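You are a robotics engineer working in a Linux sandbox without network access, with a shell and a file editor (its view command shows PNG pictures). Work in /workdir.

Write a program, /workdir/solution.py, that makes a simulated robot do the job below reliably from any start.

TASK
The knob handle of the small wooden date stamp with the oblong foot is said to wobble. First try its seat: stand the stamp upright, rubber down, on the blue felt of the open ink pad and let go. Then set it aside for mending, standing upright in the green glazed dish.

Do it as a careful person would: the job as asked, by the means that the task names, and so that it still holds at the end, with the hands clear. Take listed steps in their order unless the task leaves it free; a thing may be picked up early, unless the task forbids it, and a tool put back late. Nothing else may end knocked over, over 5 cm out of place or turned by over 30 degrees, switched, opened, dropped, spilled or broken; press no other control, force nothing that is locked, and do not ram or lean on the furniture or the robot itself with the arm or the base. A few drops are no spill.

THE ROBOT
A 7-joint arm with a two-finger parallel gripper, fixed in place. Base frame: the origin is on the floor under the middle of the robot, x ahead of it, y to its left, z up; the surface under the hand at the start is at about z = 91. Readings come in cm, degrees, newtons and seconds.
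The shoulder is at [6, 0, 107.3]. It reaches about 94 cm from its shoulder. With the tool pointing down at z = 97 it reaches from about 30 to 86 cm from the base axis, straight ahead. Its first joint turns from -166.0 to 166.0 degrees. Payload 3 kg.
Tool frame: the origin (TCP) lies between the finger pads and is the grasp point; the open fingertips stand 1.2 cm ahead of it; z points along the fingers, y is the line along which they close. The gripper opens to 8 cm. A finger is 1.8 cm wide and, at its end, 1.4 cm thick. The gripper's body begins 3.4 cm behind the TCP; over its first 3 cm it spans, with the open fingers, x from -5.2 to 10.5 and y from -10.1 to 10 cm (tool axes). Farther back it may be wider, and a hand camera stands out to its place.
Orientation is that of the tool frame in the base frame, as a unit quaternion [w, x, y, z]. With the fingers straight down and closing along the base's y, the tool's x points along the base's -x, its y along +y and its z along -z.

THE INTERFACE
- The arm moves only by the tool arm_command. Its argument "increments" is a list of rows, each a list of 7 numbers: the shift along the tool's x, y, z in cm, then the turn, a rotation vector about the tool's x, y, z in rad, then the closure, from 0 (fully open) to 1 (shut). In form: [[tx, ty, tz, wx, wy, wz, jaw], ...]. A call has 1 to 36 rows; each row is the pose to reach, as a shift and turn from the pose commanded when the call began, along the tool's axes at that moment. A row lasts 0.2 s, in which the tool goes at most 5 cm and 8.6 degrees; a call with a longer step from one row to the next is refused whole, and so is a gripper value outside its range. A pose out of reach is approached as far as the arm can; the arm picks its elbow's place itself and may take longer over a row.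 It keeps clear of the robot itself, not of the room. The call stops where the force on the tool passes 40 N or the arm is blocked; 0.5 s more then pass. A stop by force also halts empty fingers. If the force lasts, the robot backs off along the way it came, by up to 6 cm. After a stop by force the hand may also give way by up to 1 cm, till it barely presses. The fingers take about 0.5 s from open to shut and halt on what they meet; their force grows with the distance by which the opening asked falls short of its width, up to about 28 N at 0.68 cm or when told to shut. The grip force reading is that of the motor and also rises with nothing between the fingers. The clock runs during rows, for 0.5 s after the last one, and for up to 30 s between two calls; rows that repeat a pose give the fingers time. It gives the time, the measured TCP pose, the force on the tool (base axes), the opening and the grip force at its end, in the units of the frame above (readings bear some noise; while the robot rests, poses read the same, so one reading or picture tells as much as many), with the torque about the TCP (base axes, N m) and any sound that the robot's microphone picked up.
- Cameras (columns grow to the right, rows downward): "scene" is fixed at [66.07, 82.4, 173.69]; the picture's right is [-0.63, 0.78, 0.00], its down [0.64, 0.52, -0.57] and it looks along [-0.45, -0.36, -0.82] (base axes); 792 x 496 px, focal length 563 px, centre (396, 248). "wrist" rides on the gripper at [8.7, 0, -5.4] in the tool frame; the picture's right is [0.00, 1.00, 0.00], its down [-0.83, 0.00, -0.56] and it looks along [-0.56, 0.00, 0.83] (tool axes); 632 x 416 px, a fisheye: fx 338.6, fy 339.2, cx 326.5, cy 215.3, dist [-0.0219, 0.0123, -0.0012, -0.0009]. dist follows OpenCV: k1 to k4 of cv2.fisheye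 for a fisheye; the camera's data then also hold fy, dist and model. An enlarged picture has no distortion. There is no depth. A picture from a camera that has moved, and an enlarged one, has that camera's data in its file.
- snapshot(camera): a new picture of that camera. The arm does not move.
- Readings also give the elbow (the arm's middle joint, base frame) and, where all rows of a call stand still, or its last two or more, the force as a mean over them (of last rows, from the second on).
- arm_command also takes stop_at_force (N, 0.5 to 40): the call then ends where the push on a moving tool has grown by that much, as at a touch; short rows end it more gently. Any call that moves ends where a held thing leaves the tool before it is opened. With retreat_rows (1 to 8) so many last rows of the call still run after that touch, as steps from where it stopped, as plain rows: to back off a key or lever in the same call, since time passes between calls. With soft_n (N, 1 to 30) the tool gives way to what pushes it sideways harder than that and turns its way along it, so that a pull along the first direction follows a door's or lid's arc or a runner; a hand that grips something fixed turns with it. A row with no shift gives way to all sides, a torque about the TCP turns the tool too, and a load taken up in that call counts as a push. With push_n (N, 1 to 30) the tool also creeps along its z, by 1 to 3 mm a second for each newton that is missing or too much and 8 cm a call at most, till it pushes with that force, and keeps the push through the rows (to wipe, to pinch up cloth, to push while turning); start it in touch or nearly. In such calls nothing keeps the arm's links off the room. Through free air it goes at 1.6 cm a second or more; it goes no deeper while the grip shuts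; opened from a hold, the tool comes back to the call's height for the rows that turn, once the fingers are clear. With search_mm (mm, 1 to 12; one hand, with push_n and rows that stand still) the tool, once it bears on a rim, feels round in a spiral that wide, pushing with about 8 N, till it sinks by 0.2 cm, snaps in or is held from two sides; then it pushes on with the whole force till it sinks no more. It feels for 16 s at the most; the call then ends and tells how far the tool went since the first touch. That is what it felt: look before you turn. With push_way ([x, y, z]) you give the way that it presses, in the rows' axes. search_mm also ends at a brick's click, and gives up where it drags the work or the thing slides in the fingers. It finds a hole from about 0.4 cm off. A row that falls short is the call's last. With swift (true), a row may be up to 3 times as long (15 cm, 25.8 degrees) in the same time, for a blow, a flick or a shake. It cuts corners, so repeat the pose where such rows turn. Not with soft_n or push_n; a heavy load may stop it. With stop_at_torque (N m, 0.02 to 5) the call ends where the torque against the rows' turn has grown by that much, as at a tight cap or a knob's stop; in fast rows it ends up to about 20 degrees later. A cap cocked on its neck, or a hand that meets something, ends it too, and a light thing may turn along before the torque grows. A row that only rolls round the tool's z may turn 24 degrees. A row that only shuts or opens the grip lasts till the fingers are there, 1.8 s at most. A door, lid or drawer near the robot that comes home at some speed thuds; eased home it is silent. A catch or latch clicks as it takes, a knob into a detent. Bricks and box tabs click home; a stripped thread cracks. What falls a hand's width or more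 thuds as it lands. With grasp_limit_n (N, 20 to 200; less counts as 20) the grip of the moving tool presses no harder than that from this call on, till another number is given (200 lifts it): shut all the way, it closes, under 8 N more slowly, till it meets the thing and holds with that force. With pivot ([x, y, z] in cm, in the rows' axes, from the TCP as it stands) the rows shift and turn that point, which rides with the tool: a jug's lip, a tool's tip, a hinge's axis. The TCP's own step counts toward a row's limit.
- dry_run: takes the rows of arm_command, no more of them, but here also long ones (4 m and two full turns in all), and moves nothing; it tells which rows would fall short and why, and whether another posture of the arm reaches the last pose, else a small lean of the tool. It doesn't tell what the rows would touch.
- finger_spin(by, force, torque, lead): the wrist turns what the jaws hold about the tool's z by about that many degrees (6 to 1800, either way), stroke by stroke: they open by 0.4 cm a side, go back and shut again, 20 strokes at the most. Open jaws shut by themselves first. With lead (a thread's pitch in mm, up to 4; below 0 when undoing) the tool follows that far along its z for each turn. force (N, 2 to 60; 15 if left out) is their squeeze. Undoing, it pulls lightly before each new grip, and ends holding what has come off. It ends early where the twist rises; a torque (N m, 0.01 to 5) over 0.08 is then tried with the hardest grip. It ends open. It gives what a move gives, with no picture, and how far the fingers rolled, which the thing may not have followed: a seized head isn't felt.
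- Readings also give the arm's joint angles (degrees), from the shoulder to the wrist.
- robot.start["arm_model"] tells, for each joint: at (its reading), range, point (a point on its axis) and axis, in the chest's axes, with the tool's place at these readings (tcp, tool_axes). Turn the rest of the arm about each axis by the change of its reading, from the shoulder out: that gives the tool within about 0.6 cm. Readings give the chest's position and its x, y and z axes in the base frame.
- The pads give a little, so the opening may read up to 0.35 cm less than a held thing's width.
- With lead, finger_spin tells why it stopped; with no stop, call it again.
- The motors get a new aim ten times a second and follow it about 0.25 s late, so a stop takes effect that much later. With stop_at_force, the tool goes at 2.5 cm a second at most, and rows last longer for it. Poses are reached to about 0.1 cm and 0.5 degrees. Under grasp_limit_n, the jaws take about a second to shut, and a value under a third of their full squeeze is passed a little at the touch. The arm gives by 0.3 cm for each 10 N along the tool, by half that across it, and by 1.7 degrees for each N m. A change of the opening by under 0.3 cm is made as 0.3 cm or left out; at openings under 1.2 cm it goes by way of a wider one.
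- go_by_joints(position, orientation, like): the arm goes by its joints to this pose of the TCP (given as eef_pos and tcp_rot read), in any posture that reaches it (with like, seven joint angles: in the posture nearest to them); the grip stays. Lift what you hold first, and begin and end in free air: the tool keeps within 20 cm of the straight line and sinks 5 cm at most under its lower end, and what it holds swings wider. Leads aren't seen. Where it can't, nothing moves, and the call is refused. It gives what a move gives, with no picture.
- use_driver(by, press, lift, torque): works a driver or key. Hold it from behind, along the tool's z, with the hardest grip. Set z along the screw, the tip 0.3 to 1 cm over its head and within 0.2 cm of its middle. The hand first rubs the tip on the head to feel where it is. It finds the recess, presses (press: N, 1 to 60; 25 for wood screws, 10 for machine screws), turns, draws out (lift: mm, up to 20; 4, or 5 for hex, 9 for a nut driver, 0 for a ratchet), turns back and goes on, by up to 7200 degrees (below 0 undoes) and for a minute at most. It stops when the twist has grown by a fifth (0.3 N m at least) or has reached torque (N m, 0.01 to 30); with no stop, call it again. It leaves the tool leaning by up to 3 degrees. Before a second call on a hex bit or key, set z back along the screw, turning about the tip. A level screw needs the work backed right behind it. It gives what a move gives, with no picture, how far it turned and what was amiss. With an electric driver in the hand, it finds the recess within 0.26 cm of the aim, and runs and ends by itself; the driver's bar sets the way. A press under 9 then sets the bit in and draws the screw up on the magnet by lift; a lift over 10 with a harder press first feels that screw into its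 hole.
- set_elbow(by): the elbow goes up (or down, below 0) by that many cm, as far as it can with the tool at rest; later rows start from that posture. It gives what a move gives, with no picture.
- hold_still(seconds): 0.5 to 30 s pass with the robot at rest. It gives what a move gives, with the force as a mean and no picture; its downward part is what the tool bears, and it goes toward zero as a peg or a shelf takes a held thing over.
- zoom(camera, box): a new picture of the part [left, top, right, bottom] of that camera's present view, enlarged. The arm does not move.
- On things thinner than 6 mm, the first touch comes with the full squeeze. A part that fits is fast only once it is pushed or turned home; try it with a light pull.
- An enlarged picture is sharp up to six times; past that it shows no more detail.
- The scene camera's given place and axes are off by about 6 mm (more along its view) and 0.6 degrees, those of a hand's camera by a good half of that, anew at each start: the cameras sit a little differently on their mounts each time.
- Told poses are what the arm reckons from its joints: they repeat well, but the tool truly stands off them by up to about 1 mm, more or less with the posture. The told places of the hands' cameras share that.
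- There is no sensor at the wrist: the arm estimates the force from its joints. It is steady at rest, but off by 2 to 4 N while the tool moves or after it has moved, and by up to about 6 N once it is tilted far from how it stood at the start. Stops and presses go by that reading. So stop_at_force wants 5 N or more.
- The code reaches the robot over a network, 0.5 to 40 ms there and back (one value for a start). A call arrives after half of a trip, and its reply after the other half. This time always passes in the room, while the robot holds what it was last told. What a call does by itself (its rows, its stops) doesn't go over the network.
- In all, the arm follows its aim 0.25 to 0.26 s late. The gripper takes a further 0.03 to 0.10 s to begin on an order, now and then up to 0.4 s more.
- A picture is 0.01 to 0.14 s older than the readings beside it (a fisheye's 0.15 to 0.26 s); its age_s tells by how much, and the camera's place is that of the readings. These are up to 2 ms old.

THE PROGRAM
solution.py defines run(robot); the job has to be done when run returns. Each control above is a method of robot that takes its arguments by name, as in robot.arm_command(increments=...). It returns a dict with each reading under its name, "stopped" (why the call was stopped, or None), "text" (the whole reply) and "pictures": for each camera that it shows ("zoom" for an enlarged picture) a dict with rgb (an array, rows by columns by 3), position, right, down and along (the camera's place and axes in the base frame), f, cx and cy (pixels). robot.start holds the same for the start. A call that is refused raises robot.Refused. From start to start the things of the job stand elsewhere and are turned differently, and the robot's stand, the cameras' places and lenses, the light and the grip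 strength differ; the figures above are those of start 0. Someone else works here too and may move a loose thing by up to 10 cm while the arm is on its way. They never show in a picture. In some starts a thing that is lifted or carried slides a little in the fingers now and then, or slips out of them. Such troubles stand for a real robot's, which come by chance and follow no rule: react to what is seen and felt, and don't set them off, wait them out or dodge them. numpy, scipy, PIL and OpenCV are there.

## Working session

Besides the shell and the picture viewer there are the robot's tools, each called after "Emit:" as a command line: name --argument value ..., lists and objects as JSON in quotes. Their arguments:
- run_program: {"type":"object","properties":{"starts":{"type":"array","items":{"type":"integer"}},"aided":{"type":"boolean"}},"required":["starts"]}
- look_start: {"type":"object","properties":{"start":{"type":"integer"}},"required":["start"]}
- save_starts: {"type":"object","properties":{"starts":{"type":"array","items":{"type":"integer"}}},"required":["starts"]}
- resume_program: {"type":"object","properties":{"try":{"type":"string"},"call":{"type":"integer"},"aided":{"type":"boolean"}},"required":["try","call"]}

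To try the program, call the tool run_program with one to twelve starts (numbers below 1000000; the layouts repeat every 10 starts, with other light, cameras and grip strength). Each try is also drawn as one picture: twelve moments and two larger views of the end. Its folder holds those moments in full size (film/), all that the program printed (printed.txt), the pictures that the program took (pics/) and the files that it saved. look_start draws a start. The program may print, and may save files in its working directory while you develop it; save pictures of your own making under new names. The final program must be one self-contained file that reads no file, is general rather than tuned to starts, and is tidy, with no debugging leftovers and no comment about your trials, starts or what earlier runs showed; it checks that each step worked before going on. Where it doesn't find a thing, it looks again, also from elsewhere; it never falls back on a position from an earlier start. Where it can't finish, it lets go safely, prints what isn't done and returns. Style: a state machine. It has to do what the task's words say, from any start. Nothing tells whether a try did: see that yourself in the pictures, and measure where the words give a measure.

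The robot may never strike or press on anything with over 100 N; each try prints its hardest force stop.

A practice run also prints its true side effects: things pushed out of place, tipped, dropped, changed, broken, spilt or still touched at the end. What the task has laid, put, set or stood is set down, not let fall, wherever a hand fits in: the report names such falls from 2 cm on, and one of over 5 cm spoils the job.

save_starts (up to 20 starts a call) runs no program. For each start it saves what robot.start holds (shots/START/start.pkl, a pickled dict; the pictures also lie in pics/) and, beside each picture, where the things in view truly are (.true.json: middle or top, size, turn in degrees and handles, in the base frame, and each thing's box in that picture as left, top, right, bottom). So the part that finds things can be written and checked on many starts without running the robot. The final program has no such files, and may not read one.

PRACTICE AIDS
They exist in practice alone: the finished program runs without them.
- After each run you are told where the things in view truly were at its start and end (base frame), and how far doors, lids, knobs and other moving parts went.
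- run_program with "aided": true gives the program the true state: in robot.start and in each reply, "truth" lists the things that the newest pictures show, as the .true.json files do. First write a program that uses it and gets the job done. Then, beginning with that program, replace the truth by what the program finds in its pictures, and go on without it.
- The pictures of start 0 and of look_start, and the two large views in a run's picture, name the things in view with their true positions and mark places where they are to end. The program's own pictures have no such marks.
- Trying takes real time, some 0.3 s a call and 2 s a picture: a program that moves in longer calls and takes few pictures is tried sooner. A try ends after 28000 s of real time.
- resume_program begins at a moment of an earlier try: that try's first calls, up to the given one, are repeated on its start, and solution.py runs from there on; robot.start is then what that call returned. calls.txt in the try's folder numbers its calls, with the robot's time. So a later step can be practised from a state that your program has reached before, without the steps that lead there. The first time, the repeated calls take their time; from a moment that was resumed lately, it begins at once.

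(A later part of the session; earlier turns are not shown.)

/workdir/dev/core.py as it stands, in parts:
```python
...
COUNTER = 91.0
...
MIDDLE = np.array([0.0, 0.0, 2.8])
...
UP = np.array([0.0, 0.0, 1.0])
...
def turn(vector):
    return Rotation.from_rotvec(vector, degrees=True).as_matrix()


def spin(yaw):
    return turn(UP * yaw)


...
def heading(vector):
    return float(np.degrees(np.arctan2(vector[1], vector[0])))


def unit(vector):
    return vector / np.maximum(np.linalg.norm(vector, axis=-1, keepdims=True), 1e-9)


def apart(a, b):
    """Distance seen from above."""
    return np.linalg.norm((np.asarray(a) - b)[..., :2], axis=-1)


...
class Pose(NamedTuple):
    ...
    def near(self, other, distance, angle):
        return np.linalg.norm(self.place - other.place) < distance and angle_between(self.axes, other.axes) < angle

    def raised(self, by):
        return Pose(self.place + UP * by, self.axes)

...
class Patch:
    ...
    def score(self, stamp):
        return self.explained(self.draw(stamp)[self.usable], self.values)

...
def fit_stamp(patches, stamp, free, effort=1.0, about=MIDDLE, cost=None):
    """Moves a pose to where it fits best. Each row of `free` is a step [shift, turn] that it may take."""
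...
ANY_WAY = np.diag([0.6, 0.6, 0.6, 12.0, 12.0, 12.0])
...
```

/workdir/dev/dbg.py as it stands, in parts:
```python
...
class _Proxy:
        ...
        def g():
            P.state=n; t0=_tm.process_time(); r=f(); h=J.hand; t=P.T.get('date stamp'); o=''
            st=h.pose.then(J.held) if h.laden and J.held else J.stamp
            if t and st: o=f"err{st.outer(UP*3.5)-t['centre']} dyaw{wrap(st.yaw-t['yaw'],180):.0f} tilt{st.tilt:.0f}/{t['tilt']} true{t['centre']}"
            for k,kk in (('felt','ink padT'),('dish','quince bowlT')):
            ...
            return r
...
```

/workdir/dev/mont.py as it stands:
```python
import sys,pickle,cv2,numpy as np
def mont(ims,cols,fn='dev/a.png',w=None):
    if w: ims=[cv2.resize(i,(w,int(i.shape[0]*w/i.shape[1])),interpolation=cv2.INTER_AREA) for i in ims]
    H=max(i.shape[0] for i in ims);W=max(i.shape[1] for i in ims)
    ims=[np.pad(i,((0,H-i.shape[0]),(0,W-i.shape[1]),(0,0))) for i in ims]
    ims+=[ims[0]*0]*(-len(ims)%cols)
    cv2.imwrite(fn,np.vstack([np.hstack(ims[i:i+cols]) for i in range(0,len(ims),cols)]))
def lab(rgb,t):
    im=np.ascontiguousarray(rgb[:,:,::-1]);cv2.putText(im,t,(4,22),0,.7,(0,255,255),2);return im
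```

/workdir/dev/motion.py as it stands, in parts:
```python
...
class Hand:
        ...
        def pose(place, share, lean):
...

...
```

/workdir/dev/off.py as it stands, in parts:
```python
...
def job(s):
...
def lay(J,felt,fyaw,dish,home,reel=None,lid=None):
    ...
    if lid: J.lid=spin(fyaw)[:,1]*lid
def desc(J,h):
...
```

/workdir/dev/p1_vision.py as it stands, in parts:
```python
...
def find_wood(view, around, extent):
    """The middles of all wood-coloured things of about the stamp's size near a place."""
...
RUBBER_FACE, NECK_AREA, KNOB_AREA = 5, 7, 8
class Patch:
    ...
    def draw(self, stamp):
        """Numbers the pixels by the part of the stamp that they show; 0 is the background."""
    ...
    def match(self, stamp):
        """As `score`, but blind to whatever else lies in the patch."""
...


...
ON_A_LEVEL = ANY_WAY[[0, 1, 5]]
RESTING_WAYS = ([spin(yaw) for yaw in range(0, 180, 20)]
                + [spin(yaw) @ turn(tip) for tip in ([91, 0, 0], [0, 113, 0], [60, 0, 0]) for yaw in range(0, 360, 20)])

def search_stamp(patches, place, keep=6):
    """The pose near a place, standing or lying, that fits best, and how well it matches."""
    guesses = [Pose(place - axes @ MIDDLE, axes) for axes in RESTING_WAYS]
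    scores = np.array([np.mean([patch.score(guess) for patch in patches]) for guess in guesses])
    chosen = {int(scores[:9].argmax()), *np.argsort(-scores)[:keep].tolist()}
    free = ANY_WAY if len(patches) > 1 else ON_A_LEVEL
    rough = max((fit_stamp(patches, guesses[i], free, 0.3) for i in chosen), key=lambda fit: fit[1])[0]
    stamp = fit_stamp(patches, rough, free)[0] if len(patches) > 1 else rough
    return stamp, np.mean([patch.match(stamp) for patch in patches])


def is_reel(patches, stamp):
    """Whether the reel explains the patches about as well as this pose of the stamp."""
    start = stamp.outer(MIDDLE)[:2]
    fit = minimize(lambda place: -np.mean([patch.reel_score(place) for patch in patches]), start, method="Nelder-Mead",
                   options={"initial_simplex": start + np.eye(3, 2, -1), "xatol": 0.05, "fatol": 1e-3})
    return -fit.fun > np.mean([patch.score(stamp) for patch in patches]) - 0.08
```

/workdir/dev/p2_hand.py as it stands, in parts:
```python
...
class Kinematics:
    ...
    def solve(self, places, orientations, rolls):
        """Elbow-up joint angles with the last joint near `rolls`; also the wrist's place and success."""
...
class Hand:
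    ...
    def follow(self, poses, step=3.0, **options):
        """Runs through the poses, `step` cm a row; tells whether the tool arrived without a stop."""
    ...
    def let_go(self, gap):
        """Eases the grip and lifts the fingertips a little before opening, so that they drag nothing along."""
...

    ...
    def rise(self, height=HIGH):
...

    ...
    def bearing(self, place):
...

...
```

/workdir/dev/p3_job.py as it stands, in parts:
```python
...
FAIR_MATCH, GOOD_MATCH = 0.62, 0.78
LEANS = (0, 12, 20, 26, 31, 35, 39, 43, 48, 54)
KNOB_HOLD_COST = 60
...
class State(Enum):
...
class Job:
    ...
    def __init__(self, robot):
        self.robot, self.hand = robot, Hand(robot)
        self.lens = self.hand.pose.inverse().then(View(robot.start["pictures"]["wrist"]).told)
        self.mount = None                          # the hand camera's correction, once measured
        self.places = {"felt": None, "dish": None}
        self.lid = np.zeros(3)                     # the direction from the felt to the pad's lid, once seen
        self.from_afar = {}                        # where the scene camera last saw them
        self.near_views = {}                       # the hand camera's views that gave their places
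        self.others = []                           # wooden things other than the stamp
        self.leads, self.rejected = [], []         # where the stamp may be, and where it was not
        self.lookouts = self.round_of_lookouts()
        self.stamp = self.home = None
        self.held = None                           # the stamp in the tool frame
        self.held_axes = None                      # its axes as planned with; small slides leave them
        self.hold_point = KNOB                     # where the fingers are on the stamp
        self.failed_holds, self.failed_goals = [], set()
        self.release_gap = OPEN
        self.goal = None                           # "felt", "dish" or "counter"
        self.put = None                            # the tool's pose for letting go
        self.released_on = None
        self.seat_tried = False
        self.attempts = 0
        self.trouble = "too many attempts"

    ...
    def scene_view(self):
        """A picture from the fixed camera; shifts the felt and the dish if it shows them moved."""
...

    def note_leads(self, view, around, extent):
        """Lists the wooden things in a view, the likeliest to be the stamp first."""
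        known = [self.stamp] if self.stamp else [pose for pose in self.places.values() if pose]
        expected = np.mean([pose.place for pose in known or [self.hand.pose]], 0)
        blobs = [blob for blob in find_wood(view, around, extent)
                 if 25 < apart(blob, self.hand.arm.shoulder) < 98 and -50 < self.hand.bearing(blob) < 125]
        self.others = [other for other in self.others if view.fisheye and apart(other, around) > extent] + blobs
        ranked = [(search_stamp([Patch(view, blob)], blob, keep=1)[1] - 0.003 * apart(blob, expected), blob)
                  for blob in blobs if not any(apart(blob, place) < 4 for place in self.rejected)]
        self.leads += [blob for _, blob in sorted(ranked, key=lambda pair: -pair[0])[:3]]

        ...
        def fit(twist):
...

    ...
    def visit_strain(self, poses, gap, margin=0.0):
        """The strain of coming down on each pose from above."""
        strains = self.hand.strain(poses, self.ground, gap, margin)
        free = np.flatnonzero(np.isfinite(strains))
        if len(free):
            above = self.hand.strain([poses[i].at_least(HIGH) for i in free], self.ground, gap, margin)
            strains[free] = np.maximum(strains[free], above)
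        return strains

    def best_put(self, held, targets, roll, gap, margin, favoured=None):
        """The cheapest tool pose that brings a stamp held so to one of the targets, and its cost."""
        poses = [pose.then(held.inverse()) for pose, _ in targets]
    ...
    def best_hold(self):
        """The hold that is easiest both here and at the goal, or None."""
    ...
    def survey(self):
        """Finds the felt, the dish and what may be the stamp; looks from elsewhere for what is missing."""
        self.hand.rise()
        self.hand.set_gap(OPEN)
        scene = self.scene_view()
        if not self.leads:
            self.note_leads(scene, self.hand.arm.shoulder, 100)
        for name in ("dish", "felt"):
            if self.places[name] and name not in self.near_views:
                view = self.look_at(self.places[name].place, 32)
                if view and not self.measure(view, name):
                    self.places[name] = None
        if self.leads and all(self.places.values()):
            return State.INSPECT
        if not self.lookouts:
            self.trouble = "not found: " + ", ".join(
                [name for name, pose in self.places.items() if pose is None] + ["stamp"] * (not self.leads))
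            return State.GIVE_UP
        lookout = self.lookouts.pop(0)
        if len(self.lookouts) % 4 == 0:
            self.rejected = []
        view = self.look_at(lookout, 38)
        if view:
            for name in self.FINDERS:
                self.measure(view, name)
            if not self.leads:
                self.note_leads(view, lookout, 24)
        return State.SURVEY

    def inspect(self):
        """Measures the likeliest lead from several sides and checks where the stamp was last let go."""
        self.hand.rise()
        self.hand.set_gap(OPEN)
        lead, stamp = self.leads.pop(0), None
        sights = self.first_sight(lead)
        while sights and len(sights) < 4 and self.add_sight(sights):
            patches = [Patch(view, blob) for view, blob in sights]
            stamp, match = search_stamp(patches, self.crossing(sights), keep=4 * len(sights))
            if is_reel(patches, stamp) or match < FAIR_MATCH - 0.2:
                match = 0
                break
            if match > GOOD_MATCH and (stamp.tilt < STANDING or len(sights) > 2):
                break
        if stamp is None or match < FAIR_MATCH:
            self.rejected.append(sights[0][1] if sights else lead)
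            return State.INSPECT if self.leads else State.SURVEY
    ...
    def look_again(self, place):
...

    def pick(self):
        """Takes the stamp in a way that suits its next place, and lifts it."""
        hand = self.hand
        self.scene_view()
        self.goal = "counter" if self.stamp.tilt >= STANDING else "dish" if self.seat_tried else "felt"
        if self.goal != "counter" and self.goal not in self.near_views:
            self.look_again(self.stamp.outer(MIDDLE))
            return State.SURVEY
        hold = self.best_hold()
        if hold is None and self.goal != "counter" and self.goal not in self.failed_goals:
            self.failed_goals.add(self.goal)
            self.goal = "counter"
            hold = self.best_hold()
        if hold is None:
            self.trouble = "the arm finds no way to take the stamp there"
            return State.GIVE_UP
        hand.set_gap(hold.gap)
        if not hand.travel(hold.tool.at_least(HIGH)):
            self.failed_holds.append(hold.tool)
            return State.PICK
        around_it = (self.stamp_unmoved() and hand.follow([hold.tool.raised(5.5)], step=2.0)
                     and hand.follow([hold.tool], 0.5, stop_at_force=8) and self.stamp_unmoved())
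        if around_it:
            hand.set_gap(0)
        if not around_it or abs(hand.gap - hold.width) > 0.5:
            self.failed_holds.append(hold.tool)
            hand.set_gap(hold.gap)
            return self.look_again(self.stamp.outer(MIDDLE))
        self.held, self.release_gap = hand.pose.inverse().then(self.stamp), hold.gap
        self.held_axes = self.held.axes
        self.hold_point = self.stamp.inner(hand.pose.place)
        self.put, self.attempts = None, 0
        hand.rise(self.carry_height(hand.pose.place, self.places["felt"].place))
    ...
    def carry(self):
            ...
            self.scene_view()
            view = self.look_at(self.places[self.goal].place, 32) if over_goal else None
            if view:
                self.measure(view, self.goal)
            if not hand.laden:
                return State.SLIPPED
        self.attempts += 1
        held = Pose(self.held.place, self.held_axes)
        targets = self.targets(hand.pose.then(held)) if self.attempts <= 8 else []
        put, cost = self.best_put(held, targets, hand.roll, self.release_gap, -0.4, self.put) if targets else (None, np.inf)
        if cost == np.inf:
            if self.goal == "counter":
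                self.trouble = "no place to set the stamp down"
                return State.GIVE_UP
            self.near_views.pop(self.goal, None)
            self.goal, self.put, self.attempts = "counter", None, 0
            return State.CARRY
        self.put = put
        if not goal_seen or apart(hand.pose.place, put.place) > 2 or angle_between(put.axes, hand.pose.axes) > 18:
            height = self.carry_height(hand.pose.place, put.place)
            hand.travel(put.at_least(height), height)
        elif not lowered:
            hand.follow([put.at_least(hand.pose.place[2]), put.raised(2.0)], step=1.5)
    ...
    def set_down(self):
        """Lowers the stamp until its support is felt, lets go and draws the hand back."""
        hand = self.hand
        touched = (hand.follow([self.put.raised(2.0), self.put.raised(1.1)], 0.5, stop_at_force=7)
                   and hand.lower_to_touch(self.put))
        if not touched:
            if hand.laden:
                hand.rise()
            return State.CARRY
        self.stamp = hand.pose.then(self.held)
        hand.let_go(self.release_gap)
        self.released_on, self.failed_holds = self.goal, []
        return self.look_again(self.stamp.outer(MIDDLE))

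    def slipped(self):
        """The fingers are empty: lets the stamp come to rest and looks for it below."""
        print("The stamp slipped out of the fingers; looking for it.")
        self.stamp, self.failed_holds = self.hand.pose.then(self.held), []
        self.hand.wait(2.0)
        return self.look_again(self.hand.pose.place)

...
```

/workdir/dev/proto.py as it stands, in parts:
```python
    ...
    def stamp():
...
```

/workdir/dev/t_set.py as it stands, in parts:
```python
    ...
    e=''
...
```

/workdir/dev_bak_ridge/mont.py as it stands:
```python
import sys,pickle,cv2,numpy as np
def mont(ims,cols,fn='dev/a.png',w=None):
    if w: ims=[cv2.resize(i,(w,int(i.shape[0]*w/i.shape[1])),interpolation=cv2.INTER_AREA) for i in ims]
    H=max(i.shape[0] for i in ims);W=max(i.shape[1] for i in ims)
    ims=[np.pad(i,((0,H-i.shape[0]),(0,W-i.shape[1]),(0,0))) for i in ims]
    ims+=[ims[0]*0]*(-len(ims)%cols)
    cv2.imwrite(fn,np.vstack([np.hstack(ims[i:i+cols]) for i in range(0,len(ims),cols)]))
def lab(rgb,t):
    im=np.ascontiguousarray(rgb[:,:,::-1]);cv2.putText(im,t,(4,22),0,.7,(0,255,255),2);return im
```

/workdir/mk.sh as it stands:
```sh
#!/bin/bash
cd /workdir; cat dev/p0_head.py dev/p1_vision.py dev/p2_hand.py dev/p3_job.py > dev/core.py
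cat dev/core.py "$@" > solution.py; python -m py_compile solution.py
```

```bash
cd /workdir && python - <<'E'
p='dev/p1_vision.py';s=open(p).read()
a=s.index("def search_stamp");b=s.index("def is_reel")
s=s[:a]+'''def centred(patches, stamp):
    """The pose shifted so that the middle of its wood falls on the middle of each patch."""
    normal, pull = 0.02 * np.eye(3), np.zeros(3)
    for patch in patches:
        labels = patch.draw(stamp)
        rows, columns = np.nonzero((labels > 0) & (labels != RUBBER_FACE))
        across = patch.camera.axes[:, :2]
        normal += across @ across.T
        pull += across @ (0.5 - np.array([columns.mean(), rows.mean()]) / patch.SIZE) * patch.WIDTH
    return Pose(stamp.place + np.linalg.solve(normal, pull), stamp.axes)


'''+s[a:]
s=s.replace("guesses = [Pose(place - axes @ MIDDLE, axes) for axes in RESTING_WAYS]","guesses = [centred(patches, Pose(place - axes @ MIDDLE, axes)) for axes in RESTING_WAYS]")
open(p,'w').write(s)
E
./mk.sh dev/dbg.py; python dev/t_set.py end,reel,other,side,up | cut -c1-105
```

```text
009_start10:3 up tilt1 match0.88 score0.73 reel0.35 0.7s true0 err0.2 knob0.2 crossing-centre[-0.   -0.12
009_start10:20 side tilt91 match0.86 score0.66 reel0.20 0.7s true91 err0.2 knob0.2 crossing-centre[0.45 0
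009_start11:12 up tilt1 match0.89 score0.81 reel0.32 0.9s true0 err0.1 knob0.1 crossing-centre[-0.02  0.2
009_start11:22 end tilt106 match0.86 score0.62 reel0.25 0.9s true106 err0.2 knob0.2 crossing-centre[ 0.09
009_start11:28 side tilt90 match0.84 score0.68 reel0.19 0.7s true91 err0.3 knob0.2 crossing-centre[-0.04 
009_start12:17 reel tilt56 match0.74 score0.57 reel0.62 0.8s 
009_start12:24 reel tilt56 match0.76 score0.54 reel0.61 0.8s 
009_start3:21 up tilt1 match0.93 score0.96 reel0.44 0.8s true0 err0.2 knob0.2 crossing-centre[-0.1  -0.18
009_start5:21 up tilt1 match0.91 score0.95 reel0.43 0.8s true0 err0.2 knob0.2 crossing-centre[-0.05  0.04
009_start7:18 reel tilt29 match0.59 score0.52 reel0.68 0.8s 
009_start7:33 reel tilt32 match0.59 score0.54 reel0.68 0.8s 
009_start7:51 reel tilt39 match0.59 score0.54 reel0.68 0.8s 
009_start7:71 up tilt1 match0.85 score0.67 reel0.31 0.7s true0 err0.2 knob0.2 crossing-centre[-0.19 -0.02
009_start7:82 reel tilt44 match0.62 score0.53 reel0.69 0.7s 
009_start8:27 up tilt1 match0.84 score0.69 reel0.31 0.8s true0 err0.2 knob0.2 crossing-centre[ 0.04 -0.12
011_start11:10 other tilt65 match-1.07 score0.04 reel-0.11 0.5s 
011_start11:13 side tilt88 match0.84 score0.66 reel0.14 0.8s true91 err0.2 knob0.3 crossing-centre[-0.22 
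011_start11:20 side tilt87 match0.83 score0.70 reel0.11 0.7s true91 err0.3 knob0.3 crossing-centre[-0.09 
011_start11:26 side tilt88 match0.83 score0.68 reel0.11 0.7s true91 err0.2 knob0.2 crossing-centre[-0.17 
011_start11:32 side tilt88 match0.83 score0.67 reel0.12 0.7s true91 err0.1 knob0.3 crossing-centre[-0.24 
011_start11:40 side tilt89 match0.84 score0.69 reel0.10 0.7s true91 err0.1 knob0.2 crossing-centre[0.2  0
011_start11:46 side tilt90 match0.83 score0.70 reel0.18 0.7s true91 err0.1 knob0.2 crossing-centre[0.07 0
011_start11:53 side tilt88 match0.83 score0.67 reel0.22 0.7s true91 err0.1 knob0.2 crossing-centre[-0.07 
011_start11:59 side tilt89 match0.82 score0.70 reel0.17 0.8s true91 err0.1 knob0.2 crossing-centre[ 0.07 
011_start11:68 end tilt111 match0.86 score0.61 reel0.31 0.8s true113 err0.1 knob0.1 crossing-centre[ 0.11
011_start11:76 end tilt113 match0.83 score0.63 reel0.04 0.7s true113 err0.1 knob0.2 crossing-centre[-0.03
011_start11:85 side tilt90 match0.82 score0.67 reel0.02 0.8s true91 err0.1 knob0.1 crossing-centre[-0.68 
011_start12:4 up tilt1 match0.84 score0.69 reel0.31 0.8s true0 err0.5 knob0.5 crossing-centre[-0.25 -0.02
011_start13:28 up tilt0 match0.92 score0.95 reel0.47 0.9s true0 err0.3 knob0.3 crossing-centre[-0.18 -0.0
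011_start15:16 up tilt0 match0.86 score0.73 reel0.35 0.7s true0 err0.1 knob0.1 crossing-centre[-0.07 -0.1
011_start15:27 side tilt88 match0.85 score0.70 reel0.23 0.7s true91 err0.1 knob0.2 crossing-centre[0.39 0
011_start15:44 end tilt110 match0.84 score0.66 reel0.15 0.8s true115 err0.2 knob0.2 crossing-centre[-0.37
011_start15:50 end tilt111 match0.84 score0.65 reel0.14 0.9s true115 err0.2 knob0.1 crossing-centre[-0.45
011_start15:57 end tilt43 match0.53 score0.41 reel0.39 0.8s true113 err1.6 knob2.3 crossing-centre[-0.42 
011_start15:60 reel tilt35 match0.67 score0.61 reel0.68 0.8s 
011_start15:65 end tilt41 match0.46 score0.41 reel0.39 0.8s true113 err1.1 knob2.6 crossing-centre[-0.44 
011_start15:68 reel tilt40 match0.69 score0.60 reel0.67 0.8s 
011_start15:87 reel tilt38 match0.67 score0.58 reel0.66 0.7s 
011_start15:90 end tilt111 match0.86 score0.65 reel0.38 0.8s true113 err0.0 knob0.1 crossing-centre[-0.24
011_start15:97 side tilt88 match0.83 score0.68 reel0.11 0.7s true91 err0.1 knob0.1 crossing-centre[-0.14 
011_start16:21 up tilt1 match0.93 score0.96 reel0.52 0.8s true0 err0.2 knob0.2 crossing-centre[ 0.3   0.0
011_start18:22 up tilt2 match0.86 score0.66 reel0.32 0.8s true0 err0.2 knob0.2 crossing-centre[-0.03  0.2
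011_start7:3 up tilt1 match0.86 score0.72 reel0.37 0.8s true0 err0.5 knob0.5 crossing-centre[-0.16 -0.2  
015_start11:3 up tilt1 match0.87 score0.71 reel0.34 0.7s true0 err0.3 knob0.4 crossing-centre[ 0.12  0.09
015_start15:3 up tilt1 match0.86 score0.74 reel0.20 0.7s true0 err0.8 knob0.8 crossing-centre[0.13 0.02 0
015_start7:3 up tilt1 match0.85 score0.72 reel0.38 0.7s true0 err0.4 knob0.4 crossing-centre[-0.15 -0.23 
015_start9:3 up tilt1 match0.84 score0.74 reel0.36 0.7s true0 err0.3 knob0.3 crossing-centre[-0.18 -0.2  
016_start20:4 side tilt87 match0.80 score0.68 reel0.22 0.7s true91 err0.4 knob0.5 crossing-centre[-0.51 -
016_start21:4 reel tilt13 match0.60 score0.53 reel0.49 0.7s 
016_start21:6 side tilt96 match0.69 score0.67 reel0.28 0.7s true95 err0.9 knob0.8 crossing-centre[0.71 1.
016_start21:15 up tilt1 match0.87 score0.75 reel0.36 0.7s true0 err0.2 knob0.2 crossing-centre[-0.02  0.2
016_start22:4 side tilt86 match0.78 score0.65 reel0.19 0.8s true91 err1.0 knob0.8 crossing-centre[ 0.65 -
016_start22:10 side tilt89 match0.85 score0.68 reel0.24 0.7s true91 err0.3 knob0.1 crossing-centre[ 0.62 
016_start22:28 up tilt4 match0.80 score0.77 reel0.36 0.7s true0 err0.2 knob0.1 crossing-centre[-0.05  0.1
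016_start23:4 side tilt90 match0.70 score0.65 reel0.25 0.8s true94 err0.6 knob0.7 crossing-centre[0.74 0.
016_start23:36 up tilt0 match0.93 score0.96 reel0.42 0.9s true0 err0.3 knob0.3 crossing-centre[-0.31  0.1
016_start24:4 side tilt98 match0.79 score0.73 reel0.26 0.8s true91 err0.4 knob0.4 crossing-centre[0.43 0.
016_start25:4 reel tilt39 match0.63 score0.53 reel0.64 0.8s 
016_start25:6 side tilt89 match0.85 score0.73 reel0.24 0.7s true91 err0.1 knob0.1 crossing-centre[0.75 0.
016_start26:4 side tilt93 match0.76 score0.72 reel0.23 0.8s true91 err0.2 knob0.2 crossing-centre[-0.37  
016_start26:22 up tilt2 match0.82 score0.76 reel0.35 0.8s true0 err0.2 knob0.2 crossing-centre[-0.17  0.1
016_start27:4 side tilt90 match0.83 score0.67 reel0.14 0.7s true91 err0.4 knob0.4 crossing-centre[0.28 0.
016_start28:4 side tilt92 match0.73 score0.63 reel0.16 0.7s true91 err0.9 knob1.0 crossing-centre[-0.17 -
016_start28:29 end tilt112 match0.84 score0.59 reel0.33 0.9s true113 err0.2 knob0.2 crossing-centre[-0.7 
016_start28:31 end tilt115 match0.84 score0.71 reel0.18 0.8s true113 err0.2 knob0.1 crossing-centre[ 0.22
016_start28:48 up tilt0 match0.92 score0.96 reel0.43 0.9s true0 err0.2 knob0.2 crossing-centre[ 0.23 -0.0
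016_start29:4 side tilt89 match0.88 score0.79 reel0.24 0.8s true91 err0.7 knob0.6 crossing-centre[-0.42  
```

```bash
cd /workdir && cat > dev/t_one.py <<'E'
import sys,time,pickle;sys.path.insert(0,'dev')
from core import *
from mont import *
np.set_printoptions(precision=2,suppress=True,linewidth=200)
S=pickle.load(open('dev/set.pkl','rb'));ims=[]
for o in S:
    if o['name'] not in sys.argv[1].split(','): continue
    P,t=o['patches'],o['t'];z=unit(np.array(t['handles'][0])-t['centre']);y=unit(np.cross(UP,z));A=np.column_stack([np.cross(y,z),y,z])
    T=Pose(t['centre']-3.5*z,A);T,sc=fit_stamp(P,T,ANY_WAY);print('true',sc,heading(z),T.tilt)
    G=[centred(P,Pose(o['place']-a@MIDDLE,a)) for a in RESTING_WAYS];s=np.array([np.mean([p.score(g) for p in P]) for g in G])
    print(s[:9]);print(s[9:].reshape(3,-1));print([round(heading(g.axes[:,2])) for g in G[27:45]])
    for p in P:
        im=cv2.cvtColor(cv2.resize((p.wood*200).clip(0,255).astype(np.uint8),(432,432)),cv2.COLOR_GRAY2RGB)
        L=cv2.resize(p.draw(T),(432,432),interpolation=cv2.INTER_NEAREST)
        im[cv2.morphologyEx(L,cv2.MORPH_GRADIENT,np.ones((2,2),np.uint8))>0]=(0,255,0);ims.append(im)
mont(ims,4,w=380)
E
python dev/t_one.py 011_start15:57,011_start15:65
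```

```text
true 0.6335917981165168 150.25511870305775 111.2806237631631
[0.09 0.12 0.15 0.16 0.17 0.16 0.12 0.12 0.12]
[[0.22 0.22 0.14 0.07 0.14 0.21 0.18 0.18 0.18 0.13 0.15 0.16 0.14 0.14 0.11 0.12 0.21 0.25]
 [0.13 0.12 0.12 0.1  0.09 0.13 0.14 0.15 0.21 0.23 0.21 0.14 0.16 0.16 0.16 0.13 0.13 0.13]
 [0.26 0.26 0.23 0.16 0.22 0.27 0.27 0.24 0.19 0.15 0.12 0.1  0.08 0.06 0.06 0.09 0.15 0.23]]
[0, 20, 40, 60, 80, 100, 120, 140, 160, 180, -160, -140, -120, -100, -80, -60, -40, -20]
true 0.6374846925558953 150.25511870305775 111.22929389213442
[0.1  0.13 0.15 0.17 0.18 0.17 0.14 0.13 0.13]
[[0.23 0.24 0.15 0.08 0.14 0.21 0.19 0.18 0.19 0.14 0.15 0.17 0.14 0.14 0.12 0.13 0.2  0.25]
 [0.13 0.11 0.1  0.1  0.09 0.13 0.15 0.17 0.21 0.21 0.22 0.14 0.15 0.16 0.17 0.16 0.14 0.14]
 [0.26 0.26 0.24 0.17 0.23 0.28 0.27 0.24 0.19 0.15 0.12 0.1  0.08 0.06 0.07 0.1  0.16 0.23]]
[0, 20, 40, 60, 80, 100, 120, 140, 160, 180, -160, -140, -120, -100, -80, -60, -40, -20]
```

View /workdir/dev/a.png

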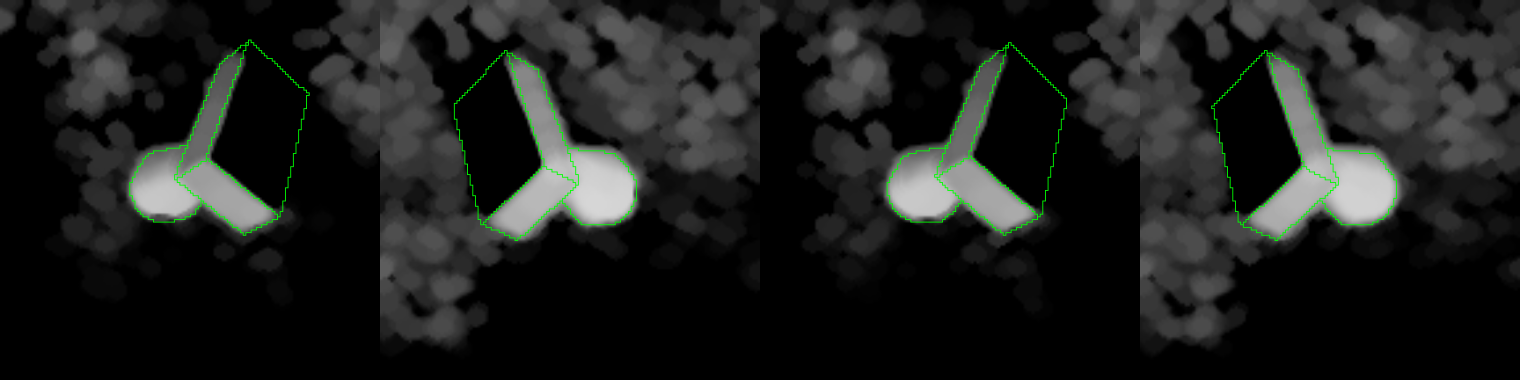

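```bash
cd /workdir && python - <<'E'
p='dev/p1_vision.py';s=open(p).read()
a=s.index("RESTING_WAYS =");b=s.index("def centred")
s=s[:a]+'''# Upright, on a long side, on a narrow end and leaning on something; each in all directions.
RESTING_WAYS = [[spin(yaw) @ turn(tip) for yaw in range(0, 360 if any(tip) else 180, 20)]
                for tip in ([0, 0, 0], [91, 0, 0], [0, 113, 0], [60, 0, 0])]


'''+s[b:]
a=s.index("def search_stamp");b=s.index("def is_reel")
s=s[:a]+'''def search_stamp(patches, place, keep):
    """The pose near a place that fits best, and how well it matches; refines `keep` guesses of each way to rest."""
    free, fits = ANY_WAY if len(patches) > 1 else ON_A_LEVEL, []
    for way in RESTING_WAYS:
        guesses = [centred(patches, Pose(place - axes @ MIDDLE, axes)) for axes in way]
        guesses.sort(key=lambda guess: -sum(patch.score(guess) for patch in patches))
        fits += [fit_stamp(patches, guess, free, 0.3) for guess in guesses[:keep]]
    stamp = max(fits, key=lambda fit: fit[1])[0]
    if len(patches) > 1:
        stamp = fit_stamp(patches, stamp, free)[0]
    return stamp, np.mean([patch.match(stamp) for patch in patches])


'''+s[b:]
s=s.replace("return -fit.fun > np.mean([patch.score(stamp) for patch in patches]) - 0.08","return -fit.fun > max(0.42, np.mean([patch.score(stamp) for patch in patches]) - 0.08)")
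open(p,'w').write(s)
p='dev/p3_job.py';s=open(p).read()
s=s.replace("keep=4 * len(sights))","keep=2 + len(sights))")
open(p,'w').write(s)
E
./mk.sh dev/dbg.py; sed -i 's/keep=8/keep=4/' dev/t_set.py; python dev/t_set.py end,reel | cut -c1-95; cat dev/t_vis.py
```

```text
009_start11:22 end tilt106 match0.86 score0.62 reel0.25 1.3s true106 err0.2 knob0.2 crossing-ce
009_start12:17 reel tilt55 match0.75 score0.57 reel0.62 1.4s 
009_start12:24 reel tilt56 match0.76 score0.54 reel0.61 1.3s 
009_start7:18 reel tilt114 match0.66 score0.53 reel0.68 1.4s 
009_start7:33 reel tilt92 match0.65 score0.57 reel0.68 1.4s 
009_start7:51 reel tilt89 match0.63 score0.56 reel0.68 1.4s 
009_start7:82 reel tilt93 match0.66 score0.59 reel0.69 1.3s 
011_start11:68 end tilt111 match0.86 score0.61 reel0.31 1.4s true113 err0.1 knob0.1 crossing-ce
011_start11:76 end tilt113 match0.83 score0.63 reel0.04 1.3s true113 err0.1 knob0.2 crossing-ce
011_start15:44 end tilt110 match0.84 score0.66 reel0.15 1.4s true115 err0.2 knob0.2 crossing-ce
011_start15:50 end tilt111 match0.84 score0.65 reel0.14 1.4s true115 err0.2 knob0.1 crossing-ce
011_start15:57 end tilt111 match0.84 score0.63 reel0.39 1.4s true113 err0.3 knob0.4 crossing-ce
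011_start15:60 reel tilt35 match0.67 score0.61 reel0.68 1.5s 
011_start15:65 end tilt111 match0.85 score0.64 reel0.39 1.4s true113 err0.2 knob0.3 crossing-ce
011_start15:68 reel tilt40 match0.69 score0.60 reel0.67 1.5s 
011_start15:87 reel tilt47 match0.69 score0.59 reel0.66 2.1s 
011_start15:90 end tilt111 match0.86 score0.65 reel0.38 1.4s true113 err0.0 knob0.1 crossing-ce
016_start21:4 reel tilt13 match0.60 score0.53 reel0.49 1.8s 
016_start25:4 reel tilt39 match0.63 score0.53 reel0.64 1.5s 
016_start28:29 end tilt112 match0.84 score0.59 reel0.33 1.5s true113 err0.2 knob0.2 crossing-ce
016_start28:31 end tilt114 match0.84 score0.71 reel0.18 1.6s true113 err0.2 knob0.1 crossing-ce
import sys,time;sys.path.insert(0,'dev')
exec(open('dev/p0_head.py').read()+open('dev/p1_vision.py').read()+open('dev/p2_hand.py').read())
from data import *;from mont import *
D=(shots() if len(sys.argv)<3 else [])+logs(sys.argv[1])
def mk(e):
    v=View(e['pic'],Pose(*e['mount'])) if e.get('mount') and e['cam']=='wrist' else View(e['pic'])
    if e['cam']=='wrist' and 'gap' in e:
        P=Pose(*e['pose']);v.hide(*P.outer(finger_points(e['gap'])))
        if e['jaw']==1 and e['gap']>.8 and e.get('held'):
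            st=P.then(Pose(*e['held']));v.hide(st.outer(MIDDLE+1.15*(STAMP_HULL-MIDDLE)))
    return v
for nm,fn,key in (('felt',find_felt,'ink padT'),('dish',find_dish,'quince bowlT')):
  for cam in ('scene','wrist'):
    E=[];miss=[];bad=[];t0=time.time();n=0
    for i,e in enumerate(D):
        if e['cam']!=cam: continue
        v=mk(e);r=fn(v);t=e['T'].get(key);n+=1;name=f"{i}/{e['name']}{e['tag']}"
        near=t and apart(t['top'],v.camera.place)<1.2*(v.camera.place[2]-92)
        if r is None:
            if t and v.shows(np.array([[t['top']]]))[0,0] and cam=='scene' or cam=='wrist' and near and (apart(t['top'],e['pose'][0])<6 if 'pose' in e else 0): miss.append(name)
            continue
        if not t: bad.append(name+'?');continue
        if cam=='wrist' and not near: continue
        d=apart(r.place,t['top']);y=wrap(r.yaw-t['yaw'],180) if nm=='felt' else 0
        if d>(3 if cam=='scene' else .7) or abs(y)>6: bad.append((name,round(float(d),1),round(y)))
        E.append((d,abs(y)))
    E=np.array(E);print(nm,cam,len(E),'med',np.median(E,0).round(2),'max',E.max(0).round(2),'t',round((time.time()-t0)/n,3));print('  miss',miss[:30]);print('  bad',bad[:30])
```

```bash
cd /workdir && python - <<'E'
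p='dev/p1_vision.py';s=open(p).read()
s=s.replace("for patch in patches]) - 0.08)","for patch in patches]) - 0.14)")
open(p,'w').write(s)
p='dev/p3_job.py';s=open(p).read()
s=s.replace("LEANS = (0, 12, 20, 26, 31, 35, 39, 43, 48, 54)","LEANS = (0, 12, 20, 26, 31, 35, 39, 43, 48, 54, 60, 65)")
s=s.replace('''        self.failed_holds, self.failed_goals = [], set()
''','''        self.failed_poses = []                     # where the tool lately failed to take or to place it
        self.detours = 0                           # times that it was stood on the counter for a better hold
''')
s=s.replace("failed_holds","failed_poses")
s=s.replace('''        for failed in self.failed_poses:
            costs += [60 * hold.tool.near(failed, 1.5, 25) for hold in holds]
''','')
s=s.replace('''            strains[free] = np.maximum(strains[free], above)
        return strains
''','''            strains[free] = np.maximum(strains[free], above)
        for i, failed in product(free, self.failed_poses):
            strains[i] += 40 * poses[i].near(failed, 2, 25)
        return strains
''')
s=s.replace('''        """The strain of coming down on each pose from above."""''','''        """The strain of coming down on each pose from above; poses that have failed count as harder."""''')
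s=s.replace('''        if hold is None and self.goal != "counter" and self.goal not in self.failed_goals:
            self.failed_goals.add(self.goal)
            self.goal = "counter"
''','''        if hold is None and self.goal != "counter" and self.detours < 3:
            self.goal, self.detours = "counter", self.detours + 1
''')
s=s.replace("abs(hand.gap - hold.width) > 0.5","abs(hand.gap - hold.width) > 0.9")
s=s.replace('''        self.scene_view()
        self.goal = "counter" if''','''        self.others += [blob for blob in self.wooden_things(self.scene_view(), hand.arm.shoulder, 100)
                        if apart(blob, self.stamp.place) > 10 and all(apart(blob, other) > 2 for other in self.others)]
        self.goal = "counter" if''')
s=s.replace('''    def note_leads(self, view, around, extent):''','''    def wooden_things(self, view, around, extent):
        """The middles of the wooden things that a view shows within the arm's reach."""
        return [blob for blob in find_wood(view, around, extent)
                if 25 < apart(blob, self.hand.arm.shoulder) < 98 and -50 < self.hand.bearing(blob) < 125]

    def note_leads(self, view, around, extent):''')
s=s.replace('''        blobs = [blob for blob in find_wood(view, around, extent)
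                 if 25 < apart(blob, self.hand.arm.shoulder) < 98 and -50 < self.hand.bearing(blob) < 125]
''','''        blobs = self.wooden_things(view, around, extent)
''')
s=s.replace("if self.attempts <= 8 else []","if self.attempts <= 12 else []")
s=s.replace('''                self.trouble = "no place to set the stamp down"
                return State.GIVE_UP
''','''                self.lay_down_here()
                return self.look_again(hand.pose.place)
''')
s=s.replace('''        if not touched:
            if hand.laden:
                hand.rise()
''','''        if not touched:
            if hand.laden:
                self.failed_poses.append(self.put)
                hand.rise()
''')
s=s.replace('''    def slipped(self):''','''    def lay_down_here(self):
        """Lowers the stamp onto whatever lies below and lets go."""
        hand = self.hand
        hand.follow([hand.pose.raised(COUNTER + 1.0 - hand.pose.place[2])], step=0.4, stop_at_force=6)
        hand.let_go(self.release_gap)

    def slipped(self):''')
s=s.replace('''        hand = self.hand
        if hand.laden:
            hand.follow([hand.pose.raised(COUNTER + 1.5 - hand.pose.place[2])], step=0.4, stop_at_force=6)
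            hand.let_go(self.release_gap)
        hand.rise()
''','''        if self.hand.laden:
            self.lay_down_here()
        self.hand.rise()
''')
open(p,'w').write(s)
E
./mk.sh dev/dbg.py; cat > dev/t_reach.py <<'E'
import sys;sys.path.insert(0,'dev')
from mc import *
for r in (88,92,95,98,100):
    J=job(8);lay(J,(6+r*np.cos(1.4),r*np.sin(1.4)),173,(38.5,46.5),(15.1,63.6),lid=1)
    J.stamp=Pose(J.home,spin(-29));J.goal='felt';t=time.time();h=J.best_hold();print(r,'felt',desc(J,h),f'{time.time()-t:.1f}')
    J.stamp=J.places['felt'];J.goal='dish';t=time.time();h=J.best_hold();print(r,' dish',desc(J,h),f'{time.time()-t:.1f}')
for r in (88,91,94,96):
    J=job(2);lay(J,(49.6,75.9),65,(6+r*np.cos(.66),r*np.sin(.66)),(34.6,40.9),lid=1)
    J.stamp=J.places['felt'];J.goal='dish';t=time.time();h=J.best_hold();print(r,'fardish',desc(J,h),f'{time.time()-t:.1f}')
E
python dev/t_reach.py
```

```text
88 felt w1.75 z94.7 lean[ 0. 35.] roll-148 -> [20.96 86.72 96.1 ] lean[ 0. 35.] roll-172 tilt0 c3 3.0
88  dish w1.75 z96.1 lean[-0. 35.] roll-180 -> [38.5 46.5 95.4] lean[ 0. 35.] roll-175 tilt0 c16 0.6
92 felt w1.75 z94.7 lean[-0. 48.] roll-148 -> [21.64 90.66 96.07] lean[ 0. 48.] roll-172 tilt0 c19 4.1
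92  dish w2.7 z97.9 lean[-0. 48.] roll-180 -> [38.5 46.5 97.2] lean[ 0. 48.] roll-75 tilt0 c10 0.5
95 felt None 7.3
95  dish None 0.3
98 felt None 6.9
98  dish None 0.3
100 felt None 7.1
100  dish None 0.3
88 fardish w1.75 z96.1 lean[ 0. 35.] roll-170 -> [75.52 53.95 95.4 ] lean[-0. 35.] roll-172 tilt0 c14 0.6
91 fardish w2.7 z97.9 lean[-0. 48.] roll-170 -> [77.89 55.79 97.2 ] lean[-0. 48.] roll-172 tilt0 c10 1.3
94 fardish None 1.4
96 fardish None 1.4
```

```bash
cd /workdir && cat > dev/x_moved.py <<'E'

def _pre(J,P):
    """dev: pretend that the goal was moved, by shifting what the program believes"""
    rng=np.random.default_rng(int(abs(P.start['pictures']['wrist']['cx'])*1000)%100000)
    done=set(); late=rng.random()<.35
    def corrupt():
        g=J.goal
        if g in done or g=='counter': return
        done.add(g)
        for _ in range(50):
            d=spin(rng.uniform(0,360))[:,0]*rng.uniform(4,10)
            if apart(J.places[g].place+d,J.hand.arm.shoulder)<89: break
        R=spin(rng.uniform(-25,25)) if g=='felt' else np.eye(3)
        for D in (J.places,J.from_afar):
            if g in D: D[g]=Pose(D[g].place+d,R@D[g].axes)
        P.p('CORRUPT',g,d,'late' if late else '')
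    pick,carry,measure,sv=J.pick,J.carry,J.measure,J.scene_view
    blind=[False]
    def p2():
        r=pick()
        if r is State.CARRY and J.goal not in done and J.goal!='counter':
            corrupt(); blind[0]=late and J.goal=='felt'; first[0]=True
        return r
    first=[False]
    def c2():
        r=carry(); first[0]=False
        if r is not State.CARRY: blind[0]=False
        return r
    J.pick,J.carry=p2,c2
    J.measure=lambda v,n: True if blind[0] or first[0] else measure(v,n)
E
./mk.sh dev/dbg.py dev/x_moved.py
```

```text
(no output)
```

Emit:
run_program --starts '[30,31,32,33,34,35,36,37,38,39]' --aided true

```text
start 30: the program ran to its end; ended at 166 s after 141 calls; force stops 0; side effects: none; picture: runs/017_start30/film.png
truly, at the start (base frame, cm): date stamp middle [33.7, 47.2, 94.5], turned -117.0 degrees; ink pad top [2.0, 72.4, 92.4], turned -171.0 degrees; quince bowl top [57.4, 41.7, 91.7], turned -31.0 degrees; wick reel middle [25.0, 66.7, 92.5], turned 0.0 degrees; green glazed dish middle [57.4, 41.7, 94.1], turned -31.0 degrees; ink pad middle [2.6, 68.8, 91.8], turned -171.0 degrees
truly, at the end (base frame, cm): date stamp middle [57.1, 42.0, 95.2], turned -41.0 degrees; ink pad top [2.0, 72.4, 92.4], turned -171.0 degrees; quince bowl top [57.4, 41.7, 91.7], turned -32.0 degrees; green glazed dish middle [57.4, 41.7, 94.1], turned -32.0 degrees
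Done: the stamp stood free on the felt and now stands in the dish.

start 31: the program ran to its end; ended at 99 s after 83 calls; force stops 0; side effects: none; picture: runs/017_start31/film.png
truly, at the start (base frame, cm): date stamp middle [34.2, 32.8, 94.5], turned 141.0 degrees; ink pad top [0.2, 69.4, 92.4], turned 3.0 degrees; quince bowl top [56.2, 35.7, 91.7], turned 66.0 degrees; ink pad middle [0.0, 73.0, 91.8], turned 3.0 degrees
truly, at the end (base frame, cm): date stamp middle [56.8, 35.9, 95.2], turned 174.0 degrees; ink pad top [0.2, 69.4, 92.4], turned 3.0 degrees; quince bowl top [56.2, 35.7, 91.7], turned 66.0 degrees; green glazed dish middle [56.2, 35.7, 94.1], turned 66.0 degrees; wick reel middle [49.0, 64.1, 92.5], turned -45.0 degrees
Done: the stamp stood free on the felt and now stands in the dish.

start 32: the program ran to its end; ended at 197 s after 152 calls; force stops 0; side effects: none; picture: runs/017_start32/film.png
truly, at the start (base frame, cm): date stamp middle [34.6, 40.9, 94.5], turned 69.0 degrees; ink pad top [49.6, 75.9, 92.4], turned 65.0 degrees; quince bowl top [73.8, 53.2, 91.7], turned 155.0 degrees
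truly, at the end (base frame, cm): date stamp middle [74.2, 53.0, 95.2], turned -147.0 degrees; ink pad top [49.8, 75.8, 92.4], turned 65.0 degrees; quince bowl top [73.8, 53.2, 91.7], turned 155.0 degrees; green glazed dish middle [73.8, 53.2, 94.1], turned 155.0 degrees; wick reel middle [57.8, 62.4, 92.5], turned -45.0 degrees
Done: the stamp stood free on the felt and now stands in the dish.

start 33: the program ran to its end; ended at 212 s after 199 calls; force stops 0; side effects: date stamp on the floor; picture: runs/017_start33/film.png
truly, at the start (base frame, cm): date stamp middle [37.7, 29.5, 94.5], turned 120.0 degrees; ink pad top [16.0, 54.1, 92.4], turned -101.0 degrees; quince bowl top [67.5, 38.5, 91.7], turned 108.0 degrees; ink pad middle [19.5, 53.5, 91.8], turned -101.0 degrees
truly, at the end (base frame, cm): date stamp middle [-38.2, -45.6, 3.5], turned 2.0 degrees; ink pad top [16.0, 54.1, 92.4], turned -101.0 degrees; quince bowl top [67.5, 38.5, 91.7], turned 108.0 degrees; green glazed dish middle [67.5, 38.5, 94.1], turned 108.0 degrees; wick reel middle [51.9, 66.0, 92.5], turned -45.0 degrees
Not done: trying the seat on the felt, and standing the stamp in the dish (not found: stamp).

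start 34: the program ran to its end; ended at 200 s after 160 calls; force stops 0; side effects: none; picture: runs/017_start34/film.png
truly, at the start (base frame, cm): date stamp middle [45.8, 42.0, 94.5], turned 96.0 degrees; ink pad top [34.1, 69.8, 92.4], turned -125.0 degrees; quince bowl top [58.0, 20.0, 91.7], turned 150.0 degrees; green glazed dish middle [58.0, 20.0, 94.1], turned 150.0 degrees; wick reel middle [49.3, 63.8, 92.5], turned -45.0 degrees; ink pad middle [37.1, 67.7, 91.8], turned -125.0 degrees
truly, at the end (base frame, cm): date stamp middle [58.6, 19.5, 95.2], turned 6.0 degrees; ink pad top [34.1, 69.9, 92.4], turned -126.0 degrees; quince bowl top [58.0, 20.0, 91.7], turned 150.0 degrees; green glazed dish middle [58.0, 20.0, 94.1], turned 150.0 degrees
The stamp slipped out of the fingers; looking for it.
The stamp slipped out of the fingers; looking for it.
Done: the stamp stood free on the felt and now stands in the dish.

start 35: the program ran to its end; ended at 100 s after 84 calls; force stops 0; side effects: none; picture: runs/017_start35/film.png
truly, at the start (base frame, cm): date stamp middle [51.6, 8.7, 94.5], turned 116.0 degrees; ink pad top [46.0, 48.8, 92.4], turned 1.0 degrees; quince bowl top [66.2, -13.0, 91.7], turned 122.0 degrees; ink pad middle [45.9, 52.4, 91.8], turned 1.0 degrees; wick reel middle [62.4, 15.0, 92.5], turned -90.0 degrees
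truly, at the end (base frame, cm): date stamp middle [66.7, -13.3, 95.2], turned 122.0 degrees; ink pad top [46.0, 48.8, 92.4], turned 1.0 degrees; quince bowl top [66.2, -13.0, 91.7], turned 122.0 degrees; green glazed dish middle [66.2, -13.0, 94.1], turned 122.0 degrees; wick reel middle [62.4, 15.0, 92.5], turned -90.0 degrees
Done: the stamp stood free on the felt and now stands in the dish.

start 36: the program ran to its end; ended at 111 s after 90 calls; force stops 0; side effects: none; picture: runs/017_start36/film.png
truly, at the start (base frame, cm): date stamp middle [40.6, 43.6, 94.5], turned -157.0 degrees; ink pad top [21.9, 74.6, 92.4], turned -15.0 degrees; quince bowl top [70.8, 41.9, 91.7], turned -82.0 degrees; ink pad middle [22.8, 78.1, 91.8], turned -15.0 degrees
truly, at the end (base frame, cm): date stamp middle [70.7, 41.5, 95.2], turned 26.0 degrees; ink pad top [21.9, 74.6, 92.4], turned -15.0 degrees; quince bowl top [70.8, 41.9, 91.7], turned -82.0 degrees; green glazed dish middle [70.8, 41.9, 94.1], turned -82.0 degrees; wick reel middle [52.5, 53.6, 92.5], turned -45.0 degrees
Done: the stamp stood free on the felt and now stands in the dish.

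start 37: the program ran to its end; ended at 206 s after 152 calls; force stops 0; side effects: none; picture: runs/017_start37/film.png
truly, at the start (base frame, cm): date stamp middle [47.9, 40.1, 94.5], turned 152.0 degrees; ink pad top [49.3, 77.2, 92.4], turned 46.0 degrees; quince bowl top [69.9, 53.4, 91.7], turned 4.0 degrees
truly, at the end (base frame, cm): date stamp middle [69.9, 53.5, 95.2], turned 16.0 degrees; ink pad top [49.5, 77.2, 92.4], turned 47.0 degrees; quince bowl top [69.9, 53.4, 91.7], turned 4.0 degrees; green glazed dish middle [69.9, 53.4, 94.1], turned 4.0 degrees; wick reel middle [59.5, 73.7, 92.5], turned -45.0 degrees; ink pad middle [46.9, 79.6, 91.8], turned 47.0 degrees
Done: the stamp stood free on the felt and now stands in the dish.

start 38: the program ran to its end; ended at 123 s after 90 calls; force stops 0; side effects: none; picture: runs/017_start38/film.png
truly, at the start (base frame, cm): date stamp middle [15.1, 63.6, 94.5], turned -29.0 degrees; ink pad top [12.5, 89.4, 92.4], turned 173.0 degrees; quince bowl top [38.5, 46.5, 91.7], turned 66.0 degrees
truly, at the end (base frame, cm): date stamp middle [38.7, 46.6, 95.2], turned -38.0 degrees; ink pad top [12.5, 89.4, 92.4], turned 173.0 degrees; quince bowl top [38.5, 46.5, 91.7], turned 66.0 degrees; green glazed dish middle [38.5, 46.5, 94.1], turned 66.0 degrees; wick reel middle [33.9, 79.3, 92.5], turned -45.0 degrees
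Done: the stamp stood free on the felt and now stands in the dish.

start 39: the program ran to its end; ended at 228 s after 179 calls; force stops 0; side effects: none; picture: runs/017_start39/film.png
truly, at the start (base frame, cm): date stamp middle [18.7, 39.1, 94.5], turned -153.0 degrees; ink pad top [16.1, 82.9, 92.4], turned 91.0 degrees; quince bowl top [55.6, 40.9, 91.7], turned -25.0 degrees; green glazed dish middle [55.6, 40.9, 94.1], turned -25.0 degrees
truly, at the end (base frame, cm): date stamp middle [55.9, 41.2, 95.2], turned -130.0 degrees; ink pad top [16.5, 82.8, 92.4], turned 93.0 degrees; quince bowl top [55.6, 40.9, 91.7], turned -25.0 degrees; green glazed dish middle [55.6, 40.9, 94.1], turned -25.0 degrees; wick reel middle [32.0, 60.2, 92.5], turned -45.0 degrees
Done: the stamp stood free on the felt and now stands in the dish.
```

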